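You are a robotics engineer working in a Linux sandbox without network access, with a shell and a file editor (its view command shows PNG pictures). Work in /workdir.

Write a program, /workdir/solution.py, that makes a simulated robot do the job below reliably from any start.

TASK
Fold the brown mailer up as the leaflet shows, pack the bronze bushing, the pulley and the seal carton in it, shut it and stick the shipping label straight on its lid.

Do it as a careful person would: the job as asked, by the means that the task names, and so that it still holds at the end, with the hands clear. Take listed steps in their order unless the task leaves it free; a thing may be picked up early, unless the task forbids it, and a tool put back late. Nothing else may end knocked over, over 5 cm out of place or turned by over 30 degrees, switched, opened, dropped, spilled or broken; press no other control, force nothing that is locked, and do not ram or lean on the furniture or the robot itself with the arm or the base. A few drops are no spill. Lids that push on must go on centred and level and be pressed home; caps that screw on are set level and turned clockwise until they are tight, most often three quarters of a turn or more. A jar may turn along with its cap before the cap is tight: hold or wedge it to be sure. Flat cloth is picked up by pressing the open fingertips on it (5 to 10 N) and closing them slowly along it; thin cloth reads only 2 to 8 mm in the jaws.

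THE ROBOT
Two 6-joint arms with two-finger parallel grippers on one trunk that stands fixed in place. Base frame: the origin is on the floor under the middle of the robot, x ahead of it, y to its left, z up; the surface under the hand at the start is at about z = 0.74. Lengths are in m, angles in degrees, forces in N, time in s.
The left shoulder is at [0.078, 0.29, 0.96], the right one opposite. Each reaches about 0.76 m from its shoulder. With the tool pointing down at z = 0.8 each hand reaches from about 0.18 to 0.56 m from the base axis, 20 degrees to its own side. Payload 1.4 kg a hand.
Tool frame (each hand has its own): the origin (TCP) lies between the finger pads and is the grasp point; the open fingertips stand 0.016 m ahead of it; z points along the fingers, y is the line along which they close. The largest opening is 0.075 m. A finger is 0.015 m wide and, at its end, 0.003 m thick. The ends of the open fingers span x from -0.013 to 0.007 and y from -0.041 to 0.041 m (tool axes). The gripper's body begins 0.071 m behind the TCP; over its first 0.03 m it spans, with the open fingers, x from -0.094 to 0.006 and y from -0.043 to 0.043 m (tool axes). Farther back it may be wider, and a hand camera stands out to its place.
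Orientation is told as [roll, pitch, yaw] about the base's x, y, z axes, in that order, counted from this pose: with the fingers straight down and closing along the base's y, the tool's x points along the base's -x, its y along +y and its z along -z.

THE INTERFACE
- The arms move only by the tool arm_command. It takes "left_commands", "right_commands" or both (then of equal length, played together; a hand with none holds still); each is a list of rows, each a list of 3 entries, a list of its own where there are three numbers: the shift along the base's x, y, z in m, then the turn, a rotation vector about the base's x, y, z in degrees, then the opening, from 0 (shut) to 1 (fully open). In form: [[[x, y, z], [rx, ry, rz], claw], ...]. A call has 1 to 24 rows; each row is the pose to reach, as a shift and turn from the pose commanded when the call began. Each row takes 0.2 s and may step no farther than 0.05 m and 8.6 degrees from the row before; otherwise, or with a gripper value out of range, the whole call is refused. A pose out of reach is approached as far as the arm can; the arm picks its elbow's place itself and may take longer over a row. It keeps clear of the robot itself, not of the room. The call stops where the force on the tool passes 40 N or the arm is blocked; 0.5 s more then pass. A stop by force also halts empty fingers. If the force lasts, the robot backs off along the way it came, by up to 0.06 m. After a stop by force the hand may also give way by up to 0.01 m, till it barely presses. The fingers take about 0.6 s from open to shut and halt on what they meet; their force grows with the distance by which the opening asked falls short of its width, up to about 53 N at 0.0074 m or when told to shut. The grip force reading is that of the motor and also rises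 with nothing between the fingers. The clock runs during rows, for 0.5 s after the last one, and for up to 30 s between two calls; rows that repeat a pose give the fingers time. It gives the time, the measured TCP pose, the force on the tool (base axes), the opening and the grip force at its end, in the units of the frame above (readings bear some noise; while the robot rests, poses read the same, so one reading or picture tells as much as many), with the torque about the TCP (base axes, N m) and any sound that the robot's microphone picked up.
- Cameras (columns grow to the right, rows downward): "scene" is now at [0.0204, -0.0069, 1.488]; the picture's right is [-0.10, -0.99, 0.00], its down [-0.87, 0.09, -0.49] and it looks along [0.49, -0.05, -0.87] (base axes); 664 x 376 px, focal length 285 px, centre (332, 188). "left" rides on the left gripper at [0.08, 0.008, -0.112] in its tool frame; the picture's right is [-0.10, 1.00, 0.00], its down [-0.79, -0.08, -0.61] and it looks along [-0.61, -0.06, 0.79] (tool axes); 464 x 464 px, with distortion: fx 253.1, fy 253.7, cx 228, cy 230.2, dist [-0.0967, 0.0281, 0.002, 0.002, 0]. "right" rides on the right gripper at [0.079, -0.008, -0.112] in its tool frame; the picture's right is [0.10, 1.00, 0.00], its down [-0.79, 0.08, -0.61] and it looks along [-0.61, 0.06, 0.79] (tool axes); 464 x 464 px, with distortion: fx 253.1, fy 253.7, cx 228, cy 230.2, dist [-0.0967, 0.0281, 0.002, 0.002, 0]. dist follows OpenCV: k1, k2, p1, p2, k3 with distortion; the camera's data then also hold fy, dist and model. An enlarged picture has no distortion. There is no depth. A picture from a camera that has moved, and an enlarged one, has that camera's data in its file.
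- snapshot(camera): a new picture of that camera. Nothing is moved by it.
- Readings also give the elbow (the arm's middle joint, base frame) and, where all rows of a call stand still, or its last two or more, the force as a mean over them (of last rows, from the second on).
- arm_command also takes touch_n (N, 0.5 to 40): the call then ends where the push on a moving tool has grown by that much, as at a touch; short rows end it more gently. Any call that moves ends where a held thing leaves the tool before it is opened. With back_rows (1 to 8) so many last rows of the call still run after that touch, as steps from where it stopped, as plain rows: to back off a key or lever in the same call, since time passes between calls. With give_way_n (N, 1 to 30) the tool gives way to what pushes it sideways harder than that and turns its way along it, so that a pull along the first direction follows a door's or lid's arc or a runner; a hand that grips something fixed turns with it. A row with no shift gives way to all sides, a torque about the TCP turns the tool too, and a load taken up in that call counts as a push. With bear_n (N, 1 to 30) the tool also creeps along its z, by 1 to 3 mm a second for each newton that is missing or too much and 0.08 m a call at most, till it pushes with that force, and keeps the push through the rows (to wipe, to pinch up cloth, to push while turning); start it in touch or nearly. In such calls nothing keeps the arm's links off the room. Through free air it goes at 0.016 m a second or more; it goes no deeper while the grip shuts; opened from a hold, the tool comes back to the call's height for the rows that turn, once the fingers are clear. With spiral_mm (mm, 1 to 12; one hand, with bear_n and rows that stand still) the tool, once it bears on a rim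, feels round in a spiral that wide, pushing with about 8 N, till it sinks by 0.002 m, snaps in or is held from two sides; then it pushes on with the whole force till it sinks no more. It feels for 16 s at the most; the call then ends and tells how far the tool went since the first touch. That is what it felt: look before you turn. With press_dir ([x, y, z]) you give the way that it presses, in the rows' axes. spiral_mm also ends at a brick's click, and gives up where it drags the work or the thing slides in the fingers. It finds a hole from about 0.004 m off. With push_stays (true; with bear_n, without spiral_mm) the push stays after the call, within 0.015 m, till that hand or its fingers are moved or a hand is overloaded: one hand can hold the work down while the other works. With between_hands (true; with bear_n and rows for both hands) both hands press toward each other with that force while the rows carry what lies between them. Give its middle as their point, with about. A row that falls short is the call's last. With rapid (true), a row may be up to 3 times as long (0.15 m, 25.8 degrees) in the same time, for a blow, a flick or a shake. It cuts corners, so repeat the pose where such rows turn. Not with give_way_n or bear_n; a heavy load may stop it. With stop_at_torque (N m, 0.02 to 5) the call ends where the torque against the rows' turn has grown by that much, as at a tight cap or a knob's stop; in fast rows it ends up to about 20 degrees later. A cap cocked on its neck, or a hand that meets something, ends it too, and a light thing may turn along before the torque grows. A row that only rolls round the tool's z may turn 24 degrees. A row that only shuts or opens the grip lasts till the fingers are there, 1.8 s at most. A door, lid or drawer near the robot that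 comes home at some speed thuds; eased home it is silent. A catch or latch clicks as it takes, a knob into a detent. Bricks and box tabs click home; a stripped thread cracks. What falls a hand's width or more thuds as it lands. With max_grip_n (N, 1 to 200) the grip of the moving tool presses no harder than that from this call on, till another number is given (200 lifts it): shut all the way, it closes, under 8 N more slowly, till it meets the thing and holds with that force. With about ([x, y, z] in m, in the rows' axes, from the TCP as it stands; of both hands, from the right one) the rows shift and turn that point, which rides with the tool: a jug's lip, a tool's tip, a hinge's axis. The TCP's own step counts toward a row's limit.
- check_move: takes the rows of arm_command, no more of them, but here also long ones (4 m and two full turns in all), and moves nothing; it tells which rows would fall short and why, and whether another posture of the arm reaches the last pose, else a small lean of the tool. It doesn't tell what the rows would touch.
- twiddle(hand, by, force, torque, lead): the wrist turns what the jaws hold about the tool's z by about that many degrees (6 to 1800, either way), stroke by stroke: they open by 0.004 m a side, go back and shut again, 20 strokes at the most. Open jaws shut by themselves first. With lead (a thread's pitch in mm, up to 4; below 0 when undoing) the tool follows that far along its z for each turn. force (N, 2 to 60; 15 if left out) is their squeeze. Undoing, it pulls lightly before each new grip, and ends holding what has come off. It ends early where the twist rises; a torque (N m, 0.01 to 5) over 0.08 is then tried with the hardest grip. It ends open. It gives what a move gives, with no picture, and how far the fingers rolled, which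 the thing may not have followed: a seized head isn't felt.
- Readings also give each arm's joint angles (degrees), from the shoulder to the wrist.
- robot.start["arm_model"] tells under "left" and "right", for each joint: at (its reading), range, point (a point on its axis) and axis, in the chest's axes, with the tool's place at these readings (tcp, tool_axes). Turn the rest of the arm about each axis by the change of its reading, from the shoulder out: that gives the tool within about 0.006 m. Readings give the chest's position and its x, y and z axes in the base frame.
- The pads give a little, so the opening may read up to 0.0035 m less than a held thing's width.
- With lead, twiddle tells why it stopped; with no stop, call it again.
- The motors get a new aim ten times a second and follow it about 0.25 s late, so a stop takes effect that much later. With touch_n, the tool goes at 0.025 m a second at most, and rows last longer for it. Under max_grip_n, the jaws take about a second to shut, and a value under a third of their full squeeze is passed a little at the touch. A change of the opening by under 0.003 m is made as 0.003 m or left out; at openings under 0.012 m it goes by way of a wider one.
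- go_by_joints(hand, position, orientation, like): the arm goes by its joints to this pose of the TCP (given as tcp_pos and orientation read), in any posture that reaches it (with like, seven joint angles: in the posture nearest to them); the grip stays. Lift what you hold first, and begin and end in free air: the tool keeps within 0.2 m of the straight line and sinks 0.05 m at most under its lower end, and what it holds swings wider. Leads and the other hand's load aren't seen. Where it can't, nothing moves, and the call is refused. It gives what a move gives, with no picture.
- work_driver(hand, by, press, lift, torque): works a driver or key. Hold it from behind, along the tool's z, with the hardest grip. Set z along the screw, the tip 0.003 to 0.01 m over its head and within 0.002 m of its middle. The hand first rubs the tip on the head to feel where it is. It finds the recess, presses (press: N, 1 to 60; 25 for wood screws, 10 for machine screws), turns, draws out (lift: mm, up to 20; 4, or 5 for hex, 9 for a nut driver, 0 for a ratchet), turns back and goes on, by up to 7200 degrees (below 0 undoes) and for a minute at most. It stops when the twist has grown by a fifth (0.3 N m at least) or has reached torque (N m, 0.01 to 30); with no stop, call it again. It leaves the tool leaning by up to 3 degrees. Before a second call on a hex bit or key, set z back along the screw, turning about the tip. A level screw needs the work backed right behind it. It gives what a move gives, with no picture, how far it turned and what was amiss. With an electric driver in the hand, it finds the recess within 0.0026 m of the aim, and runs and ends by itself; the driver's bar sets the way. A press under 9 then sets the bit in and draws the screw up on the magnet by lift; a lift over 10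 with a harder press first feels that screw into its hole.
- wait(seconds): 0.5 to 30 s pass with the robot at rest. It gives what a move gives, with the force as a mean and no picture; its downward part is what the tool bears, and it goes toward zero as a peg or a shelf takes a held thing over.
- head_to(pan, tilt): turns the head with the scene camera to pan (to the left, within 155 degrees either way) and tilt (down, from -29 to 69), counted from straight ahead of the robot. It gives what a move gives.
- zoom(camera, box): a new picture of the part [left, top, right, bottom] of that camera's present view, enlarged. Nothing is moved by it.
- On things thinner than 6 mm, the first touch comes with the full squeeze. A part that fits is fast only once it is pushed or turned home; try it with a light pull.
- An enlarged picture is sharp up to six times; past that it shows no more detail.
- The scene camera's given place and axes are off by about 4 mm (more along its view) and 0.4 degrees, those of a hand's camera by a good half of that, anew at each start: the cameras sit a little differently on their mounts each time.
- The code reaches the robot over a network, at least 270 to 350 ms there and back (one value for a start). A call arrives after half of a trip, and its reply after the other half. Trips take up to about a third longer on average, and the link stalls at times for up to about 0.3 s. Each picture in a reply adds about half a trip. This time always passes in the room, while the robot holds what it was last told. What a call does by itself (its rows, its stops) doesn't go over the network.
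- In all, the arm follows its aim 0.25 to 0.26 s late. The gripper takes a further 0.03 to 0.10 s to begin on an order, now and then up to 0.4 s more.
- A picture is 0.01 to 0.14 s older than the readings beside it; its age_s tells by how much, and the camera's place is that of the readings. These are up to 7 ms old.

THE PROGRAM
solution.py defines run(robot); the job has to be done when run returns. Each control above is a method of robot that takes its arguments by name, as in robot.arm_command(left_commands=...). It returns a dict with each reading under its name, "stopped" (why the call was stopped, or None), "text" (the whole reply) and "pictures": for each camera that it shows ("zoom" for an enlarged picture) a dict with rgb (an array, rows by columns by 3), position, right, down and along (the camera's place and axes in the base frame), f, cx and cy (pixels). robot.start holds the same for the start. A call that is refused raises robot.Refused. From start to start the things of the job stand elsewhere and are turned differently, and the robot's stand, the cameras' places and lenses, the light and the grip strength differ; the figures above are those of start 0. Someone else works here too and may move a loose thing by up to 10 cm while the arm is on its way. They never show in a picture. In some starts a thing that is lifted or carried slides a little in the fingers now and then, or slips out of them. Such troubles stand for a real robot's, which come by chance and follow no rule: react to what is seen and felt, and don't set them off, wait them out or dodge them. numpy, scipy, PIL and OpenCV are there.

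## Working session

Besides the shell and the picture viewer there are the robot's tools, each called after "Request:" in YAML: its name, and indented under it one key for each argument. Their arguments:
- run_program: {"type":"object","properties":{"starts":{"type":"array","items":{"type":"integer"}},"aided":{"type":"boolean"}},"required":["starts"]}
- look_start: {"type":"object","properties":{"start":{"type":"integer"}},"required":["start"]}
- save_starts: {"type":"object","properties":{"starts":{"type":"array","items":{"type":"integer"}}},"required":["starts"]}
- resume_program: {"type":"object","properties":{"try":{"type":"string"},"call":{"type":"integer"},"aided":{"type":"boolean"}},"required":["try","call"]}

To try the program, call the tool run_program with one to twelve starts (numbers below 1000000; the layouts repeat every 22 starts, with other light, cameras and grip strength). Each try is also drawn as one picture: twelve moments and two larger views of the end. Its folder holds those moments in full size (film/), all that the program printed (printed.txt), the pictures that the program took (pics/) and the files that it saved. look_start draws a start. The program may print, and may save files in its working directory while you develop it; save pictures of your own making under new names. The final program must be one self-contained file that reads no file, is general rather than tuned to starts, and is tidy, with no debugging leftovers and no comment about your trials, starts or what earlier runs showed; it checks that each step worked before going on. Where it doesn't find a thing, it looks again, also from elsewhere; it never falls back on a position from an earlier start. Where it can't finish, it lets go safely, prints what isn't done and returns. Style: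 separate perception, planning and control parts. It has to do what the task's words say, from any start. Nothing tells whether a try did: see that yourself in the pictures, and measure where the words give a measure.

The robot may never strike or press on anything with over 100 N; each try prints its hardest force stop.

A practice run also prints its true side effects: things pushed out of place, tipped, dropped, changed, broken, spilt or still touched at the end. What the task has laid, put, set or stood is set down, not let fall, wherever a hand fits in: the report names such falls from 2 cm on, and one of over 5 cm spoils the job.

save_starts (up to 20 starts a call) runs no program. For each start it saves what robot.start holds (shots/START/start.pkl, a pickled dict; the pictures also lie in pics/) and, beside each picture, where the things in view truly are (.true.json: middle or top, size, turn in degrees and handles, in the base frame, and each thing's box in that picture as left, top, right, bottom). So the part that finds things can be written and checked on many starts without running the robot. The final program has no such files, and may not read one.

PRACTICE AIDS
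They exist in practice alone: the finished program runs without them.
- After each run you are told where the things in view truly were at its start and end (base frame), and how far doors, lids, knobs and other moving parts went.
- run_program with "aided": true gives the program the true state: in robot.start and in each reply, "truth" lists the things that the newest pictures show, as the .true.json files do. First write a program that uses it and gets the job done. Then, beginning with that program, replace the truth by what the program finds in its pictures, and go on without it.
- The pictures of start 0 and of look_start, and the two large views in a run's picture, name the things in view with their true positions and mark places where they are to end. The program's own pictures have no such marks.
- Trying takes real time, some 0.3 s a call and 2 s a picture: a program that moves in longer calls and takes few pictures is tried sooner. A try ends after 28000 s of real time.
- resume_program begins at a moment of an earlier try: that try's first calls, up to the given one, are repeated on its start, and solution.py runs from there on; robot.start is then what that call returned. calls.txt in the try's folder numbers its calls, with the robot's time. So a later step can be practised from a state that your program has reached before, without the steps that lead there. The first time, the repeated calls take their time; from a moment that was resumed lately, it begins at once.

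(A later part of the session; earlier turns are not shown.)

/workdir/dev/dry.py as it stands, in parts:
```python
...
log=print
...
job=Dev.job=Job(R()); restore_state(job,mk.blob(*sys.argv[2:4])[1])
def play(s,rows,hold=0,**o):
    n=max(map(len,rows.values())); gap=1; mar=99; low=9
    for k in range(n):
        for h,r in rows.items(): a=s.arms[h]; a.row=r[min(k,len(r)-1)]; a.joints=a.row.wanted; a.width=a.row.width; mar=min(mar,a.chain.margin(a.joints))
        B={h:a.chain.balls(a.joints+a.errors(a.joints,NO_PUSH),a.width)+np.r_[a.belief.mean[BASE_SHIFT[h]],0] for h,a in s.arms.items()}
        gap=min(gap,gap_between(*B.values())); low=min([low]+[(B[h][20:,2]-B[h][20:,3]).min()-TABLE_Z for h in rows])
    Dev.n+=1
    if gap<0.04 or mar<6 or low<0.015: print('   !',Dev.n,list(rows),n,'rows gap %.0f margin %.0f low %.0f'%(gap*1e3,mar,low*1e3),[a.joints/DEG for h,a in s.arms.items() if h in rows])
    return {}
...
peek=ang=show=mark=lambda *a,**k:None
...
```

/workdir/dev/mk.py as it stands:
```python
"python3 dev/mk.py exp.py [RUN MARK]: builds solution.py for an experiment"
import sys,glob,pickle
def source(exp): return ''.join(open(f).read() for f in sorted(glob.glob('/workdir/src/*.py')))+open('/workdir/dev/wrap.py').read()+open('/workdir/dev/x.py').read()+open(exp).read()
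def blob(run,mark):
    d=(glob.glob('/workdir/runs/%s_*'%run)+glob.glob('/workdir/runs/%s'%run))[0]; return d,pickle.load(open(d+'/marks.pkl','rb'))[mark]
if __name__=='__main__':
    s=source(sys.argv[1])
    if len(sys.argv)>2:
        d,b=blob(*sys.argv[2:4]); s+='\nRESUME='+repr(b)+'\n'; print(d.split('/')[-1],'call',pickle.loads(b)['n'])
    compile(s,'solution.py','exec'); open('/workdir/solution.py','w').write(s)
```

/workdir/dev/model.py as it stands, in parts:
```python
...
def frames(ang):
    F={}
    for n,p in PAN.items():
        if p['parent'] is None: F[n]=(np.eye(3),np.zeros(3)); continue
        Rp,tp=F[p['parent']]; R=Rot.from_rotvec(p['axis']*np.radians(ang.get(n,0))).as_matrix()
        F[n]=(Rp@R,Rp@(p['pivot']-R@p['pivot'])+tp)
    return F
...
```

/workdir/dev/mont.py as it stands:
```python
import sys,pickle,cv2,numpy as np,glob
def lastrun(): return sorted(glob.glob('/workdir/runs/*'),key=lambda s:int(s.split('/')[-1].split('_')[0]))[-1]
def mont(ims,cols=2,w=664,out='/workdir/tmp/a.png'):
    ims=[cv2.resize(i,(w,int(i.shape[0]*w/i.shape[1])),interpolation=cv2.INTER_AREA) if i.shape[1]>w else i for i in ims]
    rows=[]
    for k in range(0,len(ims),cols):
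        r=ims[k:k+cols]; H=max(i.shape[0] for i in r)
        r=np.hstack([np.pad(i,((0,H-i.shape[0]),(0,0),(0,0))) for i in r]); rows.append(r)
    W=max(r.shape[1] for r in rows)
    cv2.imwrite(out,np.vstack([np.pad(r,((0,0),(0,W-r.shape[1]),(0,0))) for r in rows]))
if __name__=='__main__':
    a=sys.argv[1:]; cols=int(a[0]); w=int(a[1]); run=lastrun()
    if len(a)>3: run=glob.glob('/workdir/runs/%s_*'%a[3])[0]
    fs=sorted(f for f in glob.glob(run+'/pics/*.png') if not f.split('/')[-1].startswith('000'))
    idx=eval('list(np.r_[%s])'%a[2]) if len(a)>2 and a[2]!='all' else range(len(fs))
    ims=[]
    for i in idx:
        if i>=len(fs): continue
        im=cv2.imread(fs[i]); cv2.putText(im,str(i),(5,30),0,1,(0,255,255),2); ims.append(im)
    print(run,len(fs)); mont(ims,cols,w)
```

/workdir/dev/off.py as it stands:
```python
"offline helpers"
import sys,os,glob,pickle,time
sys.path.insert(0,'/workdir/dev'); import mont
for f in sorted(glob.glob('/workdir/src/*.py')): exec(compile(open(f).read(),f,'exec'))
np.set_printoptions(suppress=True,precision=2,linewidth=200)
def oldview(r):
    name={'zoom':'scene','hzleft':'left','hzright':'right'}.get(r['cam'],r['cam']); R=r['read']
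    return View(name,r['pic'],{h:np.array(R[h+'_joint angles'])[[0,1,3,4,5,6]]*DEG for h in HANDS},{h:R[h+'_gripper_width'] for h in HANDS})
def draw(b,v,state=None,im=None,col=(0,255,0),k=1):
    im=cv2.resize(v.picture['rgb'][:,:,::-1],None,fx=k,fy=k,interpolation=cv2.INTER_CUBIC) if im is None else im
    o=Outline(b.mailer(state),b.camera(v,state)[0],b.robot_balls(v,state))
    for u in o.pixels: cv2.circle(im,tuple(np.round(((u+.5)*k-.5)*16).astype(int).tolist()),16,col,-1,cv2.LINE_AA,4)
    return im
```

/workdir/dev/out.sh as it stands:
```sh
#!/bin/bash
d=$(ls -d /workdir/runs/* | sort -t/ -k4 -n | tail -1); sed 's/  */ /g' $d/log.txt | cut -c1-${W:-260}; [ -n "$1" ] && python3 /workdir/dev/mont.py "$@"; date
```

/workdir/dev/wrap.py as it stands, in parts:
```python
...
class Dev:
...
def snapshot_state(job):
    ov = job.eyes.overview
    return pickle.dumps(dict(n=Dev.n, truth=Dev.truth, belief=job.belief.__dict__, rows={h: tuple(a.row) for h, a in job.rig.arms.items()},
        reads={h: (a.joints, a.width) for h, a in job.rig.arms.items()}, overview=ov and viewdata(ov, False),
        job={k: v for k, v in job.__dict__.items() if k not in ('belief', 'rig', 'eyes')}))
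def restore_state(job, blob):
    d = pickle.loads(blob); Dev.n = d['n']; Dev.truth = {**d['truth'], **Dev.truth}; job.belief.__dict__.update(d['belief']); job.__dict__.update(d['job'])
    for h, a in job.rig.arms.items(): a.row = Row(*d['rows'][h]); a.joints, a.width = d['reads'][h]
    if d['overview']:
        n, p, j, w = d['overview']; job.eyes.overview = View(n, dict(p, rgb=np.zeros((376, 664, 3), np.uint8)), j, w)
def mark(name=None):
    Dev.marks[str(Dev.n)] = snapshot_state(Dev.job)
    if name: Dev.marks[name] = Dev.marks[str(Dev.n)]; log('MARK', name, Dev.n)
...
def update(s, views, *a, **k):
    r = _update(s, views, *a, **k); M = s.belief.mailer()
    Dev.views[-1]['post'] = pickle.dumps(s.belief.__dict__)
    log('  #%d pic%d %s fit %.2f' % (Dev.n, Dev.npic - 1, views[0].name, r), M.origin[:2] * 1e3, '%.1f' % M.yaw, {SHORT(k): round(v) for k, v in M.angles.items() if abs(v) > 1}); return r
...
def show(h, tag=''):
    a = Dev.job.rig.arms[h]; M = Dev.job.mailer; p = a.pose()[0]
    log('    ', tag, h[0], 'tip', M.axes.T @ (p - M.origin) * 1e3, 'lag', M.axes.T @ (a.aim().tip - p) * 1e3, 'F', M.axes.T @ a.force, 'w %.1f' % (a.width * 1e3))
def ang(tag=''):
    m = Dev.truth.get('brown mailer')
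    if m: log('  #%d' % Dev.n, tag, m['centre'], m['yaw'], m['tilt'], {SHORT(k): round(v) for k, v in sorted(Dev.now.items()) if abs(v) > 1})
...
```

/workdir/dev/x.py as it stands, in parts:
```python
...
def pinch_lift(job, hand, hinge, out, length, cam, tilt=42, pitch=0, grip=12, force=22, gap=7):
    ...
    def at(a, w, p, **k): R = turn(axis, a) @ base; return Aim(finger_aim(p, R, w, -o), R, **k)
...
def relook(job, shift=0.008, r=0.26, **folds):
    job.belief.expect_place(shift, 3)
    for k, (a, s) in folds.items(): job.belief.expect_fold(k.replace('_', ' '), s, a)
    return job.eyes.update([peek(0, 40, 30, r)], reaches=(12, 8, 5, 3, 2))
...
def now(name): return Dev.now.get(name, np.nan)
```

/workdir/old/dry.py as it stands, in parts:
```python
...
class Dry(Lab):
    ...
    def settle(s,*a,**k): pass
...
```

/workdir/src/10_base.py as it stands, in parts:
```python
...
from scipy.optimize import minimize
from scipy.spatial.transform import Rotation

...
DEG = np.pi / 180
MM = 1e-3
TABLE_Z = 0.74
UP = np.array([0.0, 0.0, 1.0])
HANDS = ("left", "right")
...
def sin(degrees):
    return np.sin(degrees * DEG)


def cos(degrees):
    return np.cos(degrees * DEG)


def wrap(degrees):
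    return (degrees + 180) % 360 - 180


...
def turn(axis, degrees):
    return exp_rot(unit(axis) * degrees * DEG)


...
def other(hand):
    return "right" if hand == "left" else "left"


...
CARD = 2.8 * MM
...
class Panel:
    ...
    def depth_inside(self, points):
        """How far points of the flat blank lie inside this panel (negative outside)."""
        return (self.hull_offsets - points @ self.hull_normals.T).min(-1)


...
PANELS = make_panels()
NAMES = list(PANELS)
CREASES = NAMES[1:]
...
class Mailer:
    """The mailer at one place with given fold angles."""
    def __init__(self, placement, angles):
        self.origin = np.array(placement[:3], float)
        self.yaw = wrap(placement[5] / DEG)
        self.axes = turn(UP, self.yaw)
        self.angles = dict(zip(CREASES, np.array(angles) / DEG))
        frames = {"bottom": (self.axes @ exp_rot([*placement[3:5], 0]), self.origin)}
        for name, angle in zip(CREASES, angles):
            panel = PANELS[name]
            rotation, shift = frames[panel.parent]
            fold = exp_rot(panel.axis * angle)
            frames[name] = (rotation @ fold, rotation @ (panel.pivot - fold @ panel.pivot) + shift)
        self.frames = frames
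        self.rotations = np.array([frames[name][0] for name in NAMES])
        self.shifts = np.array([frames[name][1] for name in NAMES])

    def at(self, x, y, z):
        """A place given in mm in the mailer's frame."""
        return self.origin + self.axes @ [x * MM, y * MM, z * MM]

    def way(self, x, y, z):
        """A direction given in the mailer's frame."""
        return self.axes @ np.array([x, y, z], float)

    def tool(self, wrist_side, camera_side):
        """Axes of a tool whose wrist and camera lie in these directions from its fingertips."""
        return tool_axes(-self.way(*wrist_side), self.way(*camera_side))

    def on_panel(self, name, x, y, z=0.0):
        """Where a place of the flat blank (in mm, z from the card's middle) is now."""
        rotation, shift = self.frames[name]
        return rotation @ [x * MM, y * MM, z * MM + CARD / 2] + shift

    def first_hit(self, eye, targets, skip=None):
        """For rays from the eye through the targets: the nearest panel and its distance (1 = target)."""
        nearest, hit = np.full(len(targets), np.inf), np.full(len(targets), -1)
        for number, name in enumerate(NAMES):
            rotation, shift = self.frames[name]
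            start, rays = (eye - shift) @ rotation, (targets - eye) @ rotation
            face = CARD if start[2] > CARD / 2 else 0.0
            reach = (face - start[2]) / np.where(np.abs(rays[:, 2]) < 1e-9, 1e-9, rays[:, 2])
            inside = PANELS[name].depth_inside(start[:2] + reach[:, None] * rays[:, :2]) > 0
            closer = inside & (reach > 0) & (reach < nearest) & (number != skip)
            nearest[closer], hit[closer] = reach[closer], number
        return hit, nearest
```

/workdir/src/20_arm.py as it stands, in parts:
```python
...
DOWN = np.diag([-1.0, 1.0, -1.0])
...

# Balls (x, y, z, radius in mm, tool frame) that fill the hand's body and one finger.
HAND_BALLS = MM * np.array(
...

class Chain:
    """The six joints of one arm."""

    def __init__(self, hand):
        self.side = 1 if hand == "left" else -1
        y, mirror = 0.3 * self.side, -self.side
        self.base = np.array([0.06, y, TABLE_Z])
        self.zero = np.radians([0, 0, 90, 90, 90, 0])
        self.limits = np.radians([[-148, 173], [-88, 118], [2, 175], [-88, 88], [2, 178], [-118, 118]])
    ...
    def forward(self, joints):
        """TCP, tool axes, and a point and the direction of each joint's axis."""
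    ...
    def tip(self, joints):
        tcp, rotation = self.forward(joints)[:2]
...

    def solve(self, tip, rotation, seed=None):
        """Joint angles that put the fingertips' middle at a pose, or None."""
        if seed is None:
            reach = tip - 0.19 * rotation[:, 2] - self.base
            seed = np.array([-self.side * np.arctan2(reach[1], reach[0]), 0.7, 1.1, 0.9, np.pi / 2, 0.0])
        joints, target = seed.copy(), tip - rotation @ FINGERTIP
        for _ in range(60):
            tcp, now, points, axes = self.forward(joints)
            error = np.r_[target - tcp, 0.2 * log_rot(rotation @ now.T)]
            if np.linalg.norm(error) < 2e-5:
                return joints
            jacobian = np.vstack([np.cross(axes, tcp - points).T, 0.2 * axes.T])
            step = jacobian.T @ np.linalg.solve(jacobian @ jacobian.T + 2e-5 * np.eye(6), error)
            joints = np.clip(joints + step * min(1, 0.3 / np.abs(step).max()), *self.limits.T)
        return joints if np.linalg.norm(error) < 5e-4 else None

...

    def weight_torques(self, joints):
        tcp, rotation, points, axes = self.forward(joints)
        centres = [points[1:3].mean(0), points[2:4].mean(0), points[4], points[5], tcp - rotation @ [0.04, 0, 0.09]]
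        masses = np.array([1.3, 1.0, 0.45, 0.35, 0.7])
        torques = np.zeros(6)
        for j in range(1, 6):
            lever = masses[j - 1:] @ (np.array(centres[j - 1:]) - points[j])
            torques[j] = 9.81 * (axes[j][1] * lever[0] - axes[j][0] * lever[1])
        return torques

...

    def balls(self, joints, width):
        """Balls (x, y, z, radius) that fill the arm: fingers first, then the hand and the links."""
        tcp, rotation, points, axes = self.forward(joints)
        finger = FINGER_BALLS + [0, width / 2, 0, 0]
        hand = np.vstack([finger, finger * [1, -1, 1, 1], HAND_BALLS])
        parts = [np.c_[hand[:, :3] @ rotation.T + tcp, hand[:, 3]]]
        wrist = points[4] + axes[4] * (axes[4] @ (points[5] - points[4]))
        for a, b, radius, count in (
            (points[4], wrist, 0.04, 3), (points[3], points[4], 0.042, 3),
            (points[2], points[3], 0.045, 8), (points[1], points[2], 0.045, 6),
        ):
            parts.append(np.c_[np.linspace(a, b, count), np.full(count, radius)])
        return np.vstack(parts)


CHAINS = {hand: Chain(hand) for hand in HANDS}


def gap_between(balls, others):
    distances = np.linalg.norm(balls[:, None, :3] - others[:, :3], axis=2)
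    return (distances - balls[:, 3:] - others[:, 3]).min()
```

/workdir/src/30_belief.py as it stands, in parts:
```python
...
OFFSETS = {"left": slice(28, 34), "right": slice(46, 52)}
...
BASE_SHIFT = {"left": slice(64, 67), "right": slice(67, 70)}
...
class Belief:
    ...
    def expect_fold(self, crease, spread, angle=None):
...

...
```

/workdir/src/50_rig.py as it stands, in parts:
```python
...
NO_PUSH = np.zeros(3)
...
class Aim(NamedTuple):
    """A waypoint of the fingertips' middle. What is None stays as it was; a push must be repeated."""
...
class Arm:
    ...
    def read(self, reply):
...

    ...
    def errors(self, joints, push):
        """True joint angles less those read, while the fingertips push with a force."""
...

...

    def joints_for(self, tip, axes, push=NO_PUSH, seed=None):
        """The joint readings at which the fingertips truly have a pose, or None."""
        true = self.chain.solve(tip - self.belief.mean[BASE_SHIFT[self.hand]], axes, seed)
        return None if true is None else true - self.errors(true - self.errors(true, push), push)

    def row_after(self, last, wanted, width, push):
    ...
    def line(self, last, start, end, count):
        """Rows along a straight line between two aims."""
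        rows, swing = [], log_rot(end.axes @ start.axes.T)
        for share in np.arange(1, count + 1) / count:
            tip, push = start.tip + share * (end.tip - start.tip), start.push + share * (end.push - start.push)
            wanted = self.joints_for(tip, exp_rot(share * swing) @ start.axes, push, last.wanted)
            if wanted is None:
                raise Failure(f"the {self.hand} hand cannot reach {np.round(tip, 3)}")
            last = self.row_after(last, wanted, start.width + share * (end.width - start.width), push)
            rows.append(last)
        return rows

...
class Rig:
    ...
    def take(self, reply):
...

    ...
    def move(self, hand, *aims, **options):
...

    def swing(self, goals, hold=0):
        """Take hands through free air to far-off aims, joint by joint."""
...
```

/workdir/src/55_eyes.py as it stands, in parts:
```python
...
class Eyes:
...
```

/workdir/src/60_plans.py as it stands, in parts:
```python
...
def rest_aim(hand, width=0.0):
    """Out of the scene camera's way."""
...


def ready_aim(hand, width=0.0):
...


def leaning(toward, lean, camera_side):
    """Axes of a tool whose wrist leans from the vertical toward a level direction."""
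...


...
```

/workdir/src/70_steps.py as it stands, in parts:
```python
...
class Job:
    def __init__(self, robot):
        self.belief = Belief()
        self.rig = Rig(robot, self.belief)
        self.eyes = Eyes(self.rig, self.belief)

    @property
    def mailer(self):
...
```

```bash
cd /workdir && dev/out.sh 3 520 0:10
```

```text
 #103 (5, 25) [0.396, 0.035, 0.741] 2.0 0 {'bw': 128, 'tf': 21}
 l tip [-0.4 20.5 31.5] lag [ 0.4 -2. 7.5] F [-2.3 2.3 3.5] w 0.0
 max 127.7 127.7 rest 71.7 71.7
 #112 (12, 0) [0.397, -0.026, 0.741] 2.0 0 {'bw': 72}
 l tip [-8.6 31. 3.9] lag [ 8.6 -12.5 35.2] F [-2.2 1.8 5.2] w 0.0
 max 71.7 71.7 rest 70.8 70.8
 #122 (12, 25) [0.4, -0.07, 0.741] 2.0 0 {'bw': 72}
 l tip [-12.2 33.9 4.2] lag [ 12.2 -15.4 34.8] F [-1.4 2.9 4.5] w 0.0
 max 71.7 71.7 rest 70.8 70.8
 #132 (20, 0) [0.403, -0.112, 0.741] 1.0 0 {'bw': 72}
 l tip [-10.8 35.9 5.1] lag [ 10.8 -17.4 33.9] F [-3. 7.2 16. ] w 0.0
 max 71.7 71.7 rest 70.5 70.5
", line 1115, in run
 try: exp(job)
 ~~~^^^^^
 File "solution.py", line 1166, in exp
 rig.move('right',Aim(),Aim(p+M.way(0,-.01,.012)),Aim(p+M.way(0,-.12,.06)),Aim(p+M.way(0,-.2,.16)))
 ~~~~~~~~^^^^^^^^^^^^^^^^^^^^^^^^^^^^^^^^^^^^^^^^^^^^^^^^^^^^^^^^^^^^^^^^^^^^^^^^^^^^^^^^^^^^^^^^^^
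 File "solution.py", line 827, in move
 return self.move_together({hand: aims}, **options)
 ~~~~~~~~~~~~~~~~~~^^^^^^^^^^^^^^^^^^^^^^^^^
 File "solution.py", line 822, in move_together
 rows[hand] += self.arms[hand].line(rows[hand][-1], starts[hand], ends[hand], int(np.ceil(count - 0.01)))
 ~~~~~~~~~~~~~~~~~~~~^^^^^^^^^^^^^^^^^^^^^^^^^^^^^^^^^^^^^^^^^^^^^^^^^^^^^^^^^^^^^^^^^^^^^^
 File "solution.py", line 721, in line
 raise Failure(f"the {self.hand} hand cannot reach {np.round(tip, 3)}")
<run_path>.Failure: the right hand cannot reach [ 0.4 -0.3 0.9]

 #141 failed [0.406, -0.126, 0.741] 0.0 0 {'bw': 125, 'tf': 21}
calls 142 real 163 s
/workdir/runs/033_start5 1
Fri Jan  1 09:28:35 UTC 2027
```

```bash
cd /workdir && cat > dev/e9.py <<'E'
def exp(job):
    rig=job.rig; h='left'; M=job.mailer
    T=lambda e:M.tool((0,cos(e),sin(e)),(-1,0,0))
    A=lambda y,z,e,**k:Aim(M.at(0,y,z),T(e),0.0,**k)
    def arc(a,n=0,r=54): return A(51.7+r*cos(a)+4*sin(a),1.4+r*sin(a)-4*cos(a),np.interp(a,[60,160],[20,45]),push=M.way(0,-n*sin(a),n*cos(a)))
    def wait(s):
        if 'DRY' not in globals(): rig.take(rig.robot.wait(seconds=s))
    for top,f,t in ((100,3,0),(128,4,0),(128,4,20),(137,10,0),(141,18,0),(145,26,0),(145,26,20),(148,33,0)):
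        rig.move(h,*[arc(a,2+a/80) for a in np.linspace(60,top,7)],hold=1); show(h)
        rig.move(h,arc(top,f),hold=2); a0=now('back wall')
        if t: wait(t)
        ang((f,t)); show(h); a1=now('back wall'); mark()
        if f==26 and t: peek(0,0,50,.15)
        rig.move(h,arc(top,2),*[arc(a) for a in np.linspace(top-10,45,8)],step=15*MM,hold=1); r0=now('back wall'); log('   max',a0,a1,'rest',r0); ang(); mark()
    peek(0,50,50,.18)
E
python3 dev/dry.py dev/e9.py 031 in | tail -3 && python3 dev/mk.py dev/e9.py 031 in
```

```text
   ! 118 ['left'] 16 rows gap 36 margin 19 low 24 [array([ -0.7,  54.4, 103.3,  24.1,  21.2,   3.6])]
   max nan nan rest nan
ok 118
031_start5 call 94
```

Request:
resume_program:
  try: "031_start5"
  call: 94
  aided: true

```text
start 5: the program ran to its end; ended at 338 s after 28 calls; force stops 0; side effects: mp box is still touched; picture: runs/034_start5/film.png
truly, at the start (base frame, m): brown mailer middle [0.353, 0.16, 0.741], turned -91.0 degrees; bronze bushing middle [0.293, 0.471, 0.749], turned 61.0 degrees; brown mailer inside top [0.357, 0.16, 0.743], turned -91.0 degrees; pulley middle [0.457, 0.446, 0.748], turned 45.0 degrees; seal carton middle [0.604, 0.357, 0.748], turned 109.0 degrees; shipping label middle [0.375, -0.267, 0.815], turned -94.0 degrees; label feeder middle [0.423, -0.27, 0.777], turned -94.0 degrees; brown mailer left front ear middle [0.274, 0.275, 0.741], turned to -0.0 degrees (shut 90.0, open 0.0); brown mailer left outer wall middle [0.356, 0.285, 0.741], turned to -0.0 degrees (shut 90.0, open 0.0); brown mailer left wall top middle [0.357, 0.32, 0.741], turned to -0.0 degrees (shut 90.0, open 0.0); brown mailer left inner wall middle [0.358, 0.354, 0.741], turned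 to -0.0 degrees (shut 90.0, open 0.0); brown mailer front wall middle [0.27, 0.162, 0.741], turned to 0.0 degrees (shut 90.0, open 0.0); brown mailer left back ear middle [0.437, 0.271, 0.741], turned to 0.0 degrees (shut 90.0, open 0.0); brown mailer back wall middle [0.436, 0.158, 0.741], turned to -0.0 degrees (shut 90.0, open 0.0); brown mailer right front ear middle [0.269, 0.05, 0.741], turned to -0.0 degrees (shut 90.0, open 0.0); brown mailer left lid wing middle [0.52, 0.261, 0.741], turned to 0.0 degrees (shut 90.0, open 0.0)
truly, at the end (base frame, m): brown mailer middle [0.397, 0.042, 0.741], turned 1.0 degrees; bronze bushing middle [0.293, 0.471, 0.749], turned 61.0 degrees; brown mailer inside top [0.397, 0.046, 0.743], turned 1.0 degrees; pulley middle [0.457, 0.446, 0.748], turned 45.0 degrees; seal carton middle [0.604, 0.357, 0.748], turned 109.0 degrees; shipping label middle [0.375, -0.267, 0.815], turned -94.0 degrees; brown mailer front wall middle [0.399, -0.04, 0.742], turned to 0.1 degrees (shut 90.0, open 0.0); brown mailer back wall middle [0.396, 0.091, 0.773], turned to 95.4 degrees (shut 90.0, open 0.0); brown mailer lid middle [0.396, 0.1, 0.853], turned to -19.3 degrees (shut 90.0, open 0.0); brown mailer left back ear middle [0.29, 0.104, 0.773], turned to -44.1 degrees (shut 90.0, open 0.0); brown mailer right back ear middle [0.502, 0.109, 0.773], turned to -44.1 degrees (shut 90.0, open 0.0); brown mailer left front ear middle [0.286, -0.042, 0.742], turned to 0.1 degrees (shut 90.0, open 0.0); brown mailer left outer wall middle [0.272, 0.04, 0.741], turned to 0.0 degrees (shut 90.0, open 0.0); brown mailer right outer wall middle [0.522, 0.045, 0.741], turned to 0.0 degrees (shut 90.0, open 0.0); brown mailer left lid wing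 middle [0.291, 0.098, 0.853], turned to 0.1 degrees (shut 90.0, open 0.0); brown mailer right lid wing middle [0.501, 0.102, 0.853], turned to 0.1 degrees (shut 90.0, open 0.0)
truly, parts that move: brown mailer left front ear turns from 90 (shut) to 0 (open) degrees: -0 at the start, -0 to 0.1 on the way, 0.1 at the end; brown mailer left outer wall turns from 90 (shut) to 0 (open) degrees: -0 at the start, -0 to 0.1 on the way, 0 at the end; brown mailer left wall top turns from 90 (shut) to 0 (open) degrees: -0 at the start, -0 to -0 on the way, 0 at the end; brown mailer left inner wall turns from 90 (shut) to 0 (open) degrees: -0 at the start, -0 to -0 on the way, 0 at the end; brown mailer front wall turns from 90 (shut) to 0 (open) degrees: 0 at the start, 0 to 0.1 on the way, 0.1 at the end; brown mailer left back ear turns from 90 (shut) to 0 (open) degrees: 0 at the start, -78.7 to 0.2 on the way, -44.1 at the end; brown mailer back wall turns from 90 (shut) to 0 (open) degrees: -0 at the start, -0 to 161.3 on the way, 95.4 at the end; brown mailer right front ear turns from 90 (shut) to 0 (open) degrees: -0 at the start, -0 to 0.1 on the way, 0.1 at the end
```

```bash
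cd /workdir && dev/out.sh 3 520 0:10
```

```text
 l tip [-3.2 47. 50.7] lag [ 3.2 -0.7 4.6] F [ 2.8 4. -2.5] w 0.0
 #96 (3, 0) [0.397, 0.043, 0.741] 1.0 0 {'bw': 95}
 l tip [-2.8 47. 51. ] lag [ 2.8 -0.7 4.3] F [ 2.9 4.2 -2. ] w 0.0
 max 95.4 95.4 rest 45.8
 #97 [0.397, 0.043, 0.741] 1.0 0 {'bw': 46, 'tf': 21}
 l tip [-2.3 22.1 41.1] lag [ 2.3 -0.5 5.3] F [-1.9 3.5 0. ] w 0.0
 #99 (4, 0) [0.397, 0.043, 0.741] 1.0 0 {'bw': 127}
 l tip [-2.2 22.3 41. ] lag [ 2.2 -0.7 5.4] F [-1.3 4. -0.2] w 0.0
 max 126.8 126.8 rest 64.5
 #100 [0.397, 0.043, 0.741] 1.0 0 {'bw': 64}
 l tip [-3.5 21.2 40.9] lag [3.5 0.4 5.5] F [-2.6 2.5 -0.3] w 0.0
 #103 (4, 20) [0.397, 0.043, 0.741] 1.0 0 {'bw': 128}
 l tip [-2.8 21.5 40.6] lag [2.8 0.1 5.8] F [-1.8 3.7 -0.2] w 0.0
 max 127.7 128.0 rest 72.9
 #104 [0.397, 0.043, 0.741] 1.0 0 {'bw': 73}
 l tip [-3.2 15.5 38.3] lag [ 3.2 -0.5 2.8] F [-4. 3.9 2.6] w 0.0
 #106 (10, 0) [0.397, 0.043, 0.741] 1.0 0 {'bw': 137, 'lbe': -5, 'l': -2, 'rbe': -5, 'tf': 19}
 l tip [-2.5 14.6 37.2] lag [2.5 0.3 4. ] F [-3.6 6.5 6.9] w 0.0
 max 137.4 137.4 rest 77.1
 #107 [0.397, 0.043, 0.741] 1.0 0 {'bw': 77, 'lbe': -1, 'rbe': -1}
 l tip [-2.7 15.2 36.3] lag [ 2.7 -2.9 2.2] F [-2.9 4.1 4.1] w 0.0
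 #109 (18, 0) [0.397, 0.043, 0.741] 1.0 0 {'bw': 143, 'lbe': -17, 'l': -9, 'rbe': -17, 'tf': 16}
 l tip [-1.5 12.8 32.8] lag [ 1.6 -0.5 5.7] F [-3.9 10.9 13.4] w 0.0
 max 142.8 142.8 rest 81.2
 #110 [0.397, 0.043, 0.741] 1.0 0 {'bw': 81, 'lbe': -4, 'rbe': -4}
 l tip [-5.5 15.4 34.3] lag [ 5.5 -5.7 1.4] F [-4.2 5.4 5.2] w 0.0
 #112 (26, 0) [0.397, 0.043, 0.741] 1.0 0 {'bw': 148, 'lbe': -31, 'l': -19, 'rbe': -31, 'tf': 16}
 l tip [-5.4 11.1 29.4] lag [ 5.4 -1.4 6.3] F [-2.2 15.3 21.8] w 0.0
 max 148.2 148.2 rest 84.9
 #113 [0.397, 0.043, 0.741] 1.0 0 {'bw': 85, 'lbe': -17, 'l': -6, 'rbe': -17}
 l tip [-4.4 11.5 33.4] lag [ 4.4 -1.7 2.2] F [-2.6 4. 4.1] w 0.0
 #116 (26, 20) [0.397, 0.042, 0.741] 1.0 0 {'bw': 160, 'lbe': -75, 'l': -38, 'rbe': -75, 'tf': 16}
 l tip [-3. 4.8 22.5] lag [ 3.1 4.9 13.2] F [-1.4 11.6 16.9] w 0.0
 max 152.7 160.0 rest 95.0
 #118 [0.397, 0.042, 0.741] 1.0 0 {'bw': 95, 'lbe': -43, 'l': -19, 'rbe': -43}
 l tip [-5.7 10.4 30.3] lag [ 5.7 -2.4 3.1] F [-3.8 2.4 2.2] w 0.0
 #120 (33, 0) [0.397, 0.042, 0.741] 1.0 0 {'bw': 161, 'lbe': -79, 'l': -40, 'rbe': -79, 'tf': 16}
 l tip [-4.7 5.4 21.7] lag [ 4.7 2.7 11.8] F [-4. 16.3 25.4] w 0.0
 max 161.3 161.3 rest 95.4
 #121 [0.397, 0.042, 0.741] 1.0 0 {'bw': 95, 'lbe': -44, 'l': -19, 'rbe': -44}
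calls 122 real 153 s
/workdir/runs/034_start5 3
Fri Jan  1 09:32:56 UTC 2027
```

```bash
cd /workdir
python3 - <<'E'
p='src/20_arm.py'; s=open(p).read()
a=s.index('# Balls (x, y, z, radius in mm'); b=s.index('class Chain:')
s=s[:a]+'''UPPER_ARM, FOREARM, FOREARM_BEND, WRIST_LINK = 0.264, np.hypot(0.245, 0.06), np.arctan2(0.06, 0.245), 0.074
WRIST_CENTRE = np.array([-0.044, 0.0, -0.1824])  # from the fingertips, along the tool's axes


def fill_finger():
    """Balls (x, y, z, radius in mm, from the fingertip) that fill one finger."""
    balls = []
    for depth, radius in ((1.5, 1.5), (5, 2.2), (10, 3), (17, 4), (26, 5.3), (37, 7.3), (51, 9.8), (68, 12.5)):
        back = np.interp(depth, [0, 9, 16, 36, 54, 64, 68], [-4, -10, -19, -37, -55, -75, -95])
        balls += [(x, radius, -depth, radius) for x in np.linspace(7 - radius, back + radius, 4 if depth < 60 else 5)]
    return np.array(balls)


FINGER_BALLS = MM * fill_finger()
BODY_BALLS = MM * np.array(
    [(x, y, -94, 14) for x in range(-83, 0, 19) for y in (-33, -11, 11, 33)]
    + [(-44, 0, z, 31) for z in (-116, -141, -166, -191)]
    + [(x, 0, -136, 10) for x in (0, 20, 40, 58)]
    + [(80, 0, -134, 20)]
)


def hand_balls(width):
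    finger = FINGER_BALLS + [0, width / 2, 0, 0]
    return np.vstack([finger, finger * [1, -1, 1, 1], BODY_BALLS])


def carried(balls, tips, axes):
    """Balls of the tool's frame at one pose or at many."""
    centres = balls[:, :3] @ np.swapaxes(axes, -1, -2) + tips[..., None, :]
    return np.concatenate([centres, np.broadcast_to(balls[:, 3:], centres.shape[:-1] + (1,))], -1)


'''+s[b:]
a=s.index('    def solve(self'); b=s.index('    def weight_torques')
s=s[:a]+'''    def solve(self, tips, axes):
        """Joint angles that put the fingertips' middle at one pose or at many; NaN where it is too far."""
        wrist = tips + axes @ WRIST_CENTRE - self.base
        heading = np.arctan2(wrist[..., 1], wrist[..., 0])
        rotation = axes @ DOWN
        c, s = np.cos(heading)[..., None], np.sin(heading)[..., None]
        ahead, left = c * rotation[..., 0, :] + s * rotation[..., 1, :], c * rotation[..., 1, :] - s * rotation[..., 0, :]
        pitch = np.arctan2(ahead[..., 2], rotation[..., 2, 2])
        out = np.hypot(wrist[..., 0], wrist[..., 1]) - 0.02 + WRIST_LINK * np.sin(pitch)
        up = wrist[..., 2] + TABLE_Z - 0.96 + WRIST_LINK * np.cos(pitch)
        cosine = (out ** 2 + up ** 2 - UPPER_ARM ** 2 - FOREARM ** 2) / (2 * UPPER_ARM * FOREARM)
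        bend = np.arccos(np.where(np.abs(cosine) < 1, cosine, np.nan))
        shoulder = np.arctan2(out, up) - np.arctan2(FOREARM * np.sin(bend), UPPER_ARM + FOREARM * np.cos(bend))
        elbow = bend + FOREARM_BEND
        return np.stack([
            -self.side * heading, shoulder, elbow, pitch - shoulder - elbow + np.pi,
            np.pi / 2 - self.side * np.arcsin(np.clip(left[..., 2], -1, 1)), self.side * np.arctan2(left[..., 0], left[..., 1]),
        ], -1)

    def margin(self, joints):
        """Degrees left to the nearest joint limit."""
        return np.nan_to_num(np.minimum(joints - self.limits[:, 0], self.limits[:, 1] - joints).min(-1) / DEG, nan=-90)

'''+s[b:]
a=s.index('    def balls(self'); b=s.index('CHAINS = ')
s=s[:a]+'''    def link_balls(self, joints):
        """Balls (x, y, z, radius) that fill the links, for one posture or for many."""
        heading = -self.side * joints[..., :1]

        def along(angle):
            return np.concatenate([np.sin(angle) * np.cos(heading), np.sin(angle) * np.sin(heading), np.cos(angle)], -1)

        pitch = joints[..., 1:4].sum(-1, keepdims=True) - np.pi
        shoulder = self.base + 0.22 * UP + 0.02 * along(0 * pitch + np.pi / 2)
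        elbow = shoulder + UPPER_ARM * along(joints[..., 1:2])
        wrist = elbow + FOREARM * along(joints[..., 1:2] + joints[..., 2:3] - FOREARM_BEND)
        centre = wrist - WRIST_LINK * along(pitch)
        motor = centre + 0.04 * along(pitch + np.pi / 2)
        links = ((motor, centre, 0.04, 2), (wrist, motor, 0.042, 3), (elbow, wrist, 0.045, 7), (shoulder, elbow, 0.045, 5))
        return np.concatenate([
            np.concatenate([np.linspace(a, b, count, axis=-2), np.full(a.shape[:-1] + (count, 1), radius)], -1)
            for a, b, radius, count in links
        ], -2)

    def balls(self, joints, width):
        """Balls that fill the whole arm: the fingers first, then the hand and the links."""
        return np.vstack([carried(hand_balls(width), *self.tip(joints)), self.link_balls(joints)])


'''+s[b:]
a=s.index('def gap_between')
s=s[:a]+'''def gaps(balls, others):
    """How far each ball is from the nearest of some others."""
    flat = balls.reshape(-1, 4)
    return ((cdist(flat[:, :3], others[:, :3]) - others[:, 3]).min(1) - flat[:, 3]).reshape(balls.shape[:-1])


def gap_between(balls, others):
    return gaps(balls, others).min()
'''
open(p,'w').write(s)
p='src/10_base.py'; s=open(p).read()
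s=s.replace('from scipy.spatial.transform','from scipy.spatial.distance import cdist\nfrom scipy.spatial.transform')
s=s.replace('''        self.origin = np.array(placement[:3], float)
''','''        self.placement, self.origin = np.array(placement), np.array(placement[:3], float)
''')
s=s.replace('''    def at(self, x, y, z):''','''    def folded(self, angles):
        """The same mailer with some creases at other angles."""
        return Mailer(self.placement, [angles.get(name, self.angles[name]) * DEG for name in CREASES])

    def at(self, x, y, z):''')
s=s.replace('''    def first_hit(''','''    def face(self, name):
        """The normal of a panel's inner face, which is the way it goes when folded."""
        return self.frames[name][0][:, 2]

    def distance(self, points, names=NAMES):
        """How far points are from the card."""
        nearest = np.full(points.shape[:-1], np.inf)
        for name in names:
            rotation, shift = self.frames[name]
            local = (points - shift) @ rotation
            height = np.abs(local[..., 2] - CARD / 2) - CARD / 2
            near = height < np.minimum(nearest, 0.06)
            beside = np.maximum(-PANELS[name].depth_inside(local[near][:, :2]), 0)
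            nearest[near] = np.minimum(nearest[near], np.hypot(beside, np.maximum(height[near], 0)))
        return nearest

    def first_hit(''')
open(p,'w').write(s)
p='src/50_rig.py'; s=open(p).read()
s=s.replace('''    def joints_for(self, tip, axes, push=NO_PUSH, seed=None):
        """The joint readings at which the fingertips truly have a pose, or None."""
        true = self.chain.solve(tip - self.belief.mean[BASE_SHIFT[self.hand]], axes, seed)
        return None if true is None else true - self.errors(true - self.errors(true, push), push)
''','''    def postures(self, tips, axes):
        """About the joint readings for many poses at once."""
        return self.chain.solve(tips - self.belief.mean[BASE_SHIFT[self.hand]], axes) - self.belief.mean[OFFSETS[self.hand]]

    def joints_for(self, tip, axes, push=NO_PUSH):
        """The joint readings at which the fingertips truly have a pose, or None."""
        true = self.chain.solve(tip - self.belief.mean[BASE_SHIFT[self.hand]], axes)
        if np.isnan(true).any():
            return None
        joints = true - self.errors(true - self.errors(true, push), push)
        return joints if self.chain.margin(joints) > 0 else None

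    def balls(self, joints=None, width=None):
        """The room that the arm takes up, now or at other readings."""
        joints, width = self.joints if joints is None else joints, self.width if width is None else width
        return self.chain.balls(joints + self.errors(joints, NO_PUSH), width) + np.r_[self.belief.mean[BASE_SHIFT[self.hand]], 0]
''').replace("push, last.wanted)","push)")
open(p,'w').write(s)
E
cat > tmp/r.py <<'E'
exec(open('dev/off.py').read())
rng=np.random.default_rng(0)
for h in HANDS:
    c=CHAINS[h]; Q=rng.uniform([-1,0,1,-1,.3,-2],[1,1.2,2.5,1.4,2.8,2],(200,6)); P=[c.tip(q) for q in Q]
    S=c.solve(np.array([p[0] for p in P]),np.array([p[1] for p in P])); e=np.abs(S-Q).max(1); print(np.sort(e)[[100,190,199]], c.solve(*P[0]),Q[0])
    print(c.link_balls(Q[0])[[0,1,2,5,12]], c.forward(Q[0])[2], c.link_balls(Q).shape)
E
python3 tmp/r.py; sed -i 's/B\[h\]\[20:,2\]-B\[h\]\[20:,3\]/B[h][66:,2]-B[h][66:,3]/' dev/dry.py
```

```text
[0. 0. 0.] [ 0.27  0.32  1.06 -0.96  2.33  1.65] [ 0.27  0.32  1.06 -0.96  2.33  1.65]
[[0.38 0.21 1.4  0.04]
 [0.41 0.2  1.38 0.04]
 [0.38 0.21 1.31 0.04]
 [0.16 0.27 1.21 0.04]
 [0.08 0.29 0.96 0.04]] [[0.06 0.3  0.92]
 [0.08 0.29 0.96]
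 [0.16 0.27 1.21]
 [0.38 0.21 1.31]
 [0.38 0.21 1.4 ]
 [0.43 0.22 1.41]] (200, 17, 4)
[0. 0. 0.] [-0.38  0.45  2.04 -0.24  1.62  0.61] [-0.38  0.45  2.04 -0.24  1.62  0.61]
[[ 0.44 -0.46  1.02  0.04]
 [ 0.42 -0.45  0.99  0.04]
 [ 0.37 -0.42  1.04  0.04]
 [ 0.18 -0.35  1.2   0.04]
 [ 0.08 -0.31  0.96  0.04]] [[ 0.06 -0.3   0.92]
 [ 0.08 -0.31  0.96]
 [ 0.18 -0.35  1.2 ]
 [ 0.37 -0.42  1.04]
 [ 0.44 -0.46  1.02]
 [ 0.44 -0.46  0.97]] (200, 17, 4)
```

```bash
cd /workdir && cat > src/62_strokes.py <<'E'


class Touch(NamedTuple):
    """A waypoint of a stroke of the shut fingertips, which leaves the tool's attitude to the planner."""
    place: np.ndarray
    mailer: Mailer  # as it will be folded by then
    toward: np.ndarray = NO_PUSH  # the way in which the fingertips face the card
    force: float = 0.0
    back: float = 0.0  # how far the tool is drawn back along its length


def sample_attitudes(count=110, steepest=72):
    """Tool axes spread evenly over all leans and rolls."""
    leans = np.degrees(np.arccos(np.linspace(1, cos(steepest), count)))
    return np.array([
        leaning((cos(137.5 * n), sin(137.5 * n)), lean, (cos(roll), sin(roll)))
        for n, lean in enumerate(leans) for roll in range(0, 360, 18)
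    ])


ATTITUDES = sample_attitudes()
ARM_GAP = 0.04  # between the two arms


def tips_for(touch, axes):
    """The fingertips' middle when their leading corner is at a touch's place."""
    lead = np.tanh(3 * touch.toward @ axes)
    corner = np.stack([1.5 + 5.5 * lead[..., 0], 3 * lead[..., 1], np.full(lead.shape[:-1], touch.back / MM)], -1) * MM
    return touch.place - (axes @ corner[..., None])[..., 0]


def shortfall(room, scale):
    return (np.minimum(room, 0).min(-1) / scale) ** 2


class Planner:
    """Finds attitudes and ways that keep an arm within its reach and off everything that it is not to touch."""

    def __init__(self, arms):
        self.arms = arms
        self.things = np.array([[0.0, 0.0, 0.0, 0.0]])  # balls that fill what stands on the table

    def costs(self, hand, tips, axes, width, mailers, others=None):
        """How bad poses are (under 1: good, over 20: unfit), and their joint readings."""
        arm = self.arms[hand]
        others = self.arms[other(hand)].balls() if others is None else others
        joints = arm.postures(tips, axes)
        margins = arm.chain.margin(joints)
        costs, fit = np.full(len(tips), np.inf), margins > 3
        if not fit.any():
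            return costs, joints
        shape = hand_balls(width)
        spare = np.clip(0.12 * (-shape[:, 2] - 4 * MM), 0, 8 * MM)
        balls, links = carried(shape, tips[fit], axes[fit]), arm.chain.link_balls(joints[fit])
        large = np.concatenate([balls[:, shape[:, 3] > 5 * MM], links], 1)
        cost = (np.maximum(14 - margins[fit], 0) / 4) ** 2
        cost += shortfall(balls[..., 2] - balls[..., 3] - spare - TABLE_Z, 2 * MM)
        cost += np.max([shortfall(m.distance(balls[..., :3]) - balls[..., 3] - spare, 3 * MM) for m in mailers], 0)
        cost += np.max([shortfall(m.distance(links[:, :5, :3]) - links[:, :5, 3] - 8 * MM, 3 * MM) for m in mailers], 0)
        cost += shortfall(gaps(large, others[others[:, 3] > 5 * MM]) - ARM_GAP, 6 * MM)
        cost += shortfall(gaps(np.concatenate([balls, links[:, :5]], 1), self.things) - 12 * MM, 3 * MM)
        cost += shortfall(np.maximum(balls[..., 0] - 0.175, balls[..., 2] - 0.89) - balls[..., 3], 4 * MM)
        cost += shortfall(0.69 - large[..., 0] - large[..., 3], 5 * MM)
        cost += shortfall(np.linalg.norm(links[:, 5:, :3] - balls[:, -1:, :3], axis=2) - 0.085, 5 * MM)
        costs[fit] = cost
        return costs, joints

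    def stroke(self, hand, touches, others=None, start=None):
        """The worst pose's cost and the aims of the best way through the touches."""
        total, postures, history = np.zeros(1), None if start is None else start[None], []
        for touch in touches:
            tips = tips_for(touch, ATTITUDES)
            costs, joints = self.costs(hand, tips, ATTITUDES, 0.0, [touch.mailer], others)
            best = np.argsort(costs)[:min(300, np.isfinite(costs).sum())]
            if len(best) == 0:
                return np.inf, []
            steps = np.zeros((1, len(best))) if postures is None else cdist(postures, joints[best], "sqeuclidean") / (22 * DEG) ** 2
            ways = total[:, None] + steps
            total, postures = ways.min(0) + costs[best], joints[best]
            history.append((best, ways.argmin(0), costs[best], tips[best], touch))
        aims, worst, index = [], 0.0, total.argmin()
        for best, before, costs, tips, touch in history[::-1]:
            aims.insert(0, Aim(tips[index], ATTITUDES[best[index]], 0.0, touch.force * touch.toward))
            worst, index = max(worst, costs[index]), before[index]
        return worst, aims

    def swept(self, hand, aims):
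        """The larger balls that an arm fills on its way through aims."""
        arm = self.arms[hand]
        balls = np.vstack([arm.balls(arm.postures(aim.tip, aim.axes), aim.width) for aim in aims])
        return balls[balls[:, 3] > 5 * MM]

    def hold(self, hand, places, mailers, others):
        """Cost and aim of the best way to hold the card down at one of some places while the other arm works."""
        axes = ATTITUDES[ATTITUDES[:, 2, 2] < -cos(52)]
        options = []
        for place in places:
            tips = tips_for(Touch(place, None, -UP), axes)
            costs = self.costs(hand, tips, axes, 0.0, mailers, others)[0] + 2 * (1 + axes[:, 2, 2])
            best = np.argsort(costs)[:40]
            costs = costs[best] + self.costs(hand, tips[best] - 0.04 * axes[best, :, 2], axes[best], 0.0, mailers[:1])[0]
            options.append((costs.min(), Aim(tips[best[costs.argmin()]], axes[best[costs.argmin()]], 0.0)))
        return min(options, key=lambda option: option[0])

    def route(self, hand, aim, mailer):
        """Aims between which the arm can swing joint by joint from where it is to another aim."""
        arm = self.arms[hand]
        here = arm.aim()._replace(push=NO_PUSH)

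        def over(point, height):
            return point._replace(tip=np.r_[point.tip[:2], max(point.tip[2], TABLE_Z + height)])

        high = ready_aim(hand, aim.width)
        routes = [[aim]]
        for height in (0.12, 0.19, 0.26):
            routes += [[over(aim, height), aim], [over(here, height), aim], [over(here, height), over(aim, height), aim]]
        routes += [[high, aim], [over(here, 0.19), high, aim], [over(here, 0.19), high, over(aim, 0.19), aim]]
        best = (np.inf, [aim])
        for route in routes:
            corners = [arm.postures(point.tip, point.axes) for point in [here] + route]
            if min(map(arm.chain.margin, corners[1:])) > 3:
                joints = np.vstack([np.linspace(a, b, 10)[1:] for a, b in zip(corners, corners[1:])])[:-1]
                tips, axes = map(np.array, zip(*map(arm.pose_at, joints)))
                cost = self.costs(hand, tips - 8 * MM * UP, axes, max(aim.width, here.width), [mailer])[0].max()
                best = min(best, (cost, route), key=lambda option: option[0])
                if cost < 1:
                    break
        return best
E
cat >> src/70_steps.py <<'E'

    def travel(self, hand, aim):
        cost, route = self.planner.route(hand, aim, self.mailer)
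        log('    route', hand, len(route), round(cost, 1))
        for point in route:
            self.rig.swing({hand: point})

    def hold_down(self, hand, aim, force):
        back = -aim.axes[:, 2]
        self.travel(hand, aim._replace(tip=aim.tip + 0.05 * back + 0.02 * UP))
        self.rig.move(hand, Aim(aim.tip + 7 * MM * UP), hold=1)
        self.rig.move(hand, Aim(aim.tip), Aim(push=-force * UP), step=4 * MM, hold=1)

    def let_go(self, hand):
        aim = self.rig.arms[hand].aim()
        self.rig.move(hand, Aim(), Aim(aim.tip + 8 * MM * UP), Aim(aim.tip - 0.06 * aim.axes[:, 2] + 0.02 * UP))
E
python3 - <<'E'
p='/workdir/src/70_steps.py'; s=open(p).read()
s=s.replace("        self.eyes = Eyes(self.rig, self.belief)\n","        self.eyes = Eyes(self.rig, self.belief)\n        self.planner = Planner(self.rig.arms)\n")
open(p,'w').write(s)
p='/workdir/dev/wrap.py'; s=open(p).read()
s=s.replace("('belief', 'rig', 'eyes')}))","('belief', 'rig', 'eyes', 'planner')}, things=job.planner.things))")
s=s.replace("job.__dict__.update(d['job'])\n","job.__dict__.update(d['job']); job.planner.things = d.get('things', job.planner.things)\n")
open(p,'w').write(s)
E
cat >> dev/x.py <<'E'
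def true_things(job):
    b = []
    for n in ('bronze bushing', 'pulley', 'seal carton'):
        b.append(np.r_[Dev.truth[n]['centre'][:2], TABLE_Z, 0.03])
    f = Dev.truth['label feeder']; R = turn(UP, f['yaw'])
    for x in (-.04, 0, .04):
        for y in (-.07, -.04, 0, .04): b.append(np.r_[R @ [x, y, 0] + np.r_[f['centre'][:2], TABLE_Z + 0.052], 0.03])
    job.planner.things = np.array(b)
def set_folds(job, **k):
    for n, a in k.items(): job.belief.expect_fold(n.replace('_', ' '), 2, a)
def true_folds(job):
    for n, a in Dev.now.items():
        if n in CREASES: job.belief.expect_fold(n, 1.0, a)
def tell(job, aims, tag=''):
    M = job.mailer
    for a in aims:
        w = -M.axes.T @ a.axes[:, 2]; c = M.axes.T @ a.axes[:, 0]
        log('     ', tag, (M.axes.T @ (a.tip - M.origin) * 1e3).round(), 'lean %.0f to %.0f' % (np.degrees(np.arccos(w[2])), np.degrees(np.arctan2(w[1], w[0]))), 'cam', c)
def wait(job, s):
    if 'DRY' not in globals(): job.rig.take(job.rig.robot.wait(seconds=s))
def arc_touches(M, crease, spot, angles, moment, also=lambda a: {}):
    P = PANELS[crease]; r = abs(np.cross(P.axis, np.r_[spot, 0] * MM - P.pivot)[2]); out = []
    for a in angles:
        m = M.folded({crease: a, **also(a)})
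        out.append(Touch(m.on_panel(crease, *spot, -1.4), m, m.face(crease), moment(a) / r))
    return out
E
cat > dev/e10.py <<'E'
def exp(job):
    rig=job.rig; P=job.planner; true_things(job)
    pinch_lift(job,'left',(-40,-51.7),(0,-1),62.9,(-1,0)); set_folds(job,front_wall=20)
    job.travel('left',ready_aim('left')); relook(job,front_wall=(20,6)); M=job.mailer; mark('pinched')
    a0=M.angles['front wall']; t0=time.time()
    angles=[a0+8,40,55,70,90,110,130,140,148]
    T=arc_touches(M,'front wall',(40,-106),angles,lambda a:0.003*(0.45*a+3))
    T=[Touch(M.at(40,-135,6),M,back=0.06),Touch(M.at(40,-135,6),M),Touch(M.at(40,-108,8),T[0].mailer)]+T
    c,aims=P.stroke('right',T,P.swept('left',[rest_aim('left')])); log('stroke',c,time.time()-t0); tell(job,aims)
    c,hold=P.hold('left',[M.at(x,30,2.8) for x in (-50,0,50)],[t.mailer for t in T[3::3]+T[-1:]],P.swept('right',aims)); log('hold',c,time.time()-t0); tell(job,[hold])
    job.hold_down('left',hold,20)
    h='right'; job.travel(h,aims[0]); rig.move(h,aims[1],hold=2); rig.settle(h); show(h)
    rig.move(h,*aims[2:6],step=8*MM,hold=1); ang(); show(h); peek(0,-50,30,.15)
    rig.move(h,*aims[6:],step=8*MM,hold=1); ang(); show(h); mark('over')
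    for f in (14,20,24):
        rig.move(h,Aim(push=f*T[-1].toward),hold=2); ang(); show(h); wait(job,7); ang(); show(h)
    peek(0,-30,30,.15)
    rig.move(h,*[a._replace(push=NO_PUSH) for a in aims[:4:-1]],step=15*MM); a=rig.arms[h].aim(); rig.move(h,Aim(a.tip-0.06*a.axes[:,2])); ang()
    true_folds(job); job.let_go('left')
    for h in HANDS: job.travel(h,ready_aim(h))
    peek(0,0,30,.2); peek(0,-50,30,.12); ang(); mark('front')
E
python3 dev/dry.py dev/e10.py 030 tuck
```

```text
    route left 1 0.0
stroke 0.7263711178206484 1.2687420845031738
       [  40. -173.   52.] lean 39 to -92 cam [-1.  0.  0.]
       [  41. -135.    6.] lean 39 to -92 cam [-1.  0.  0.]
       [  41. -108.    8.] lean 39 to -92 cam [-1.  0.  0.]
       [  42. -103.   24.] lean 39 to -92 cam [-1.  0.  0.]
       [ 42. -97.  33.] lean 39 to -92 cam [-1.  0.  0.]
       [ 42. -86.  43.] lean 39 to -92 cam [-1.  0.  0.]
       [ 42. -74.  50.] lean 39 to -92 cam [-1.  0.  0.]
       [ 42. -55.  54.] lean 39 to -92 cam [-1.  0.  0.]
       [ 42. -37.  51.] lean 39 to -92 cam [-1.  0.  0.]
       [ 42. -19.  43.] lean 39 to -92 cam [-1.  0.  0.]
       [ 42. -11.  37.] lean 39 to -92 cam [-1.  0.  0.]
       [42. -6. 32.] lean 39 to -92 cam [-1.  0.  0.]
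hold 0.008354899453773315 3.1320042610168457
       [-49.  31.   3.] lean 0 to 0 cam [-0.6 -0.8  0. ]
    route left 1 0.0
    route right 1 0.0
   ! 95 ['right'] 14 rows gap 40 margin 50 low 69 [array([27.7, 56.5, 76.7, 28. , 55. , 34.6])]
   ! 96 ['right'] 3 rows gap 39 margin 53 low 66 [array([27.9, 56.7, 76.8, 27.9, 55.1, 34.6])]
   ! 97 ['right'] 2 rows gap 38 margin 53 low 65 [array([28. , 56.9, 76.9, 27.9, 55.2, 34.6])]
   ! 98 ['right'] 1 rows gap 37 margin 53 low 64 [array([28. , 57. , 76.9, 27.8, 55.2, 34.6])]
   ! 99 ['right'] 15 rows gap 38 margin 50 low 65 [array([18.4, 50.6, 84.7, 32.3, 52.1, 23.8])]
    route left 1 0.0
    route right 1 0.0
ok 103
```

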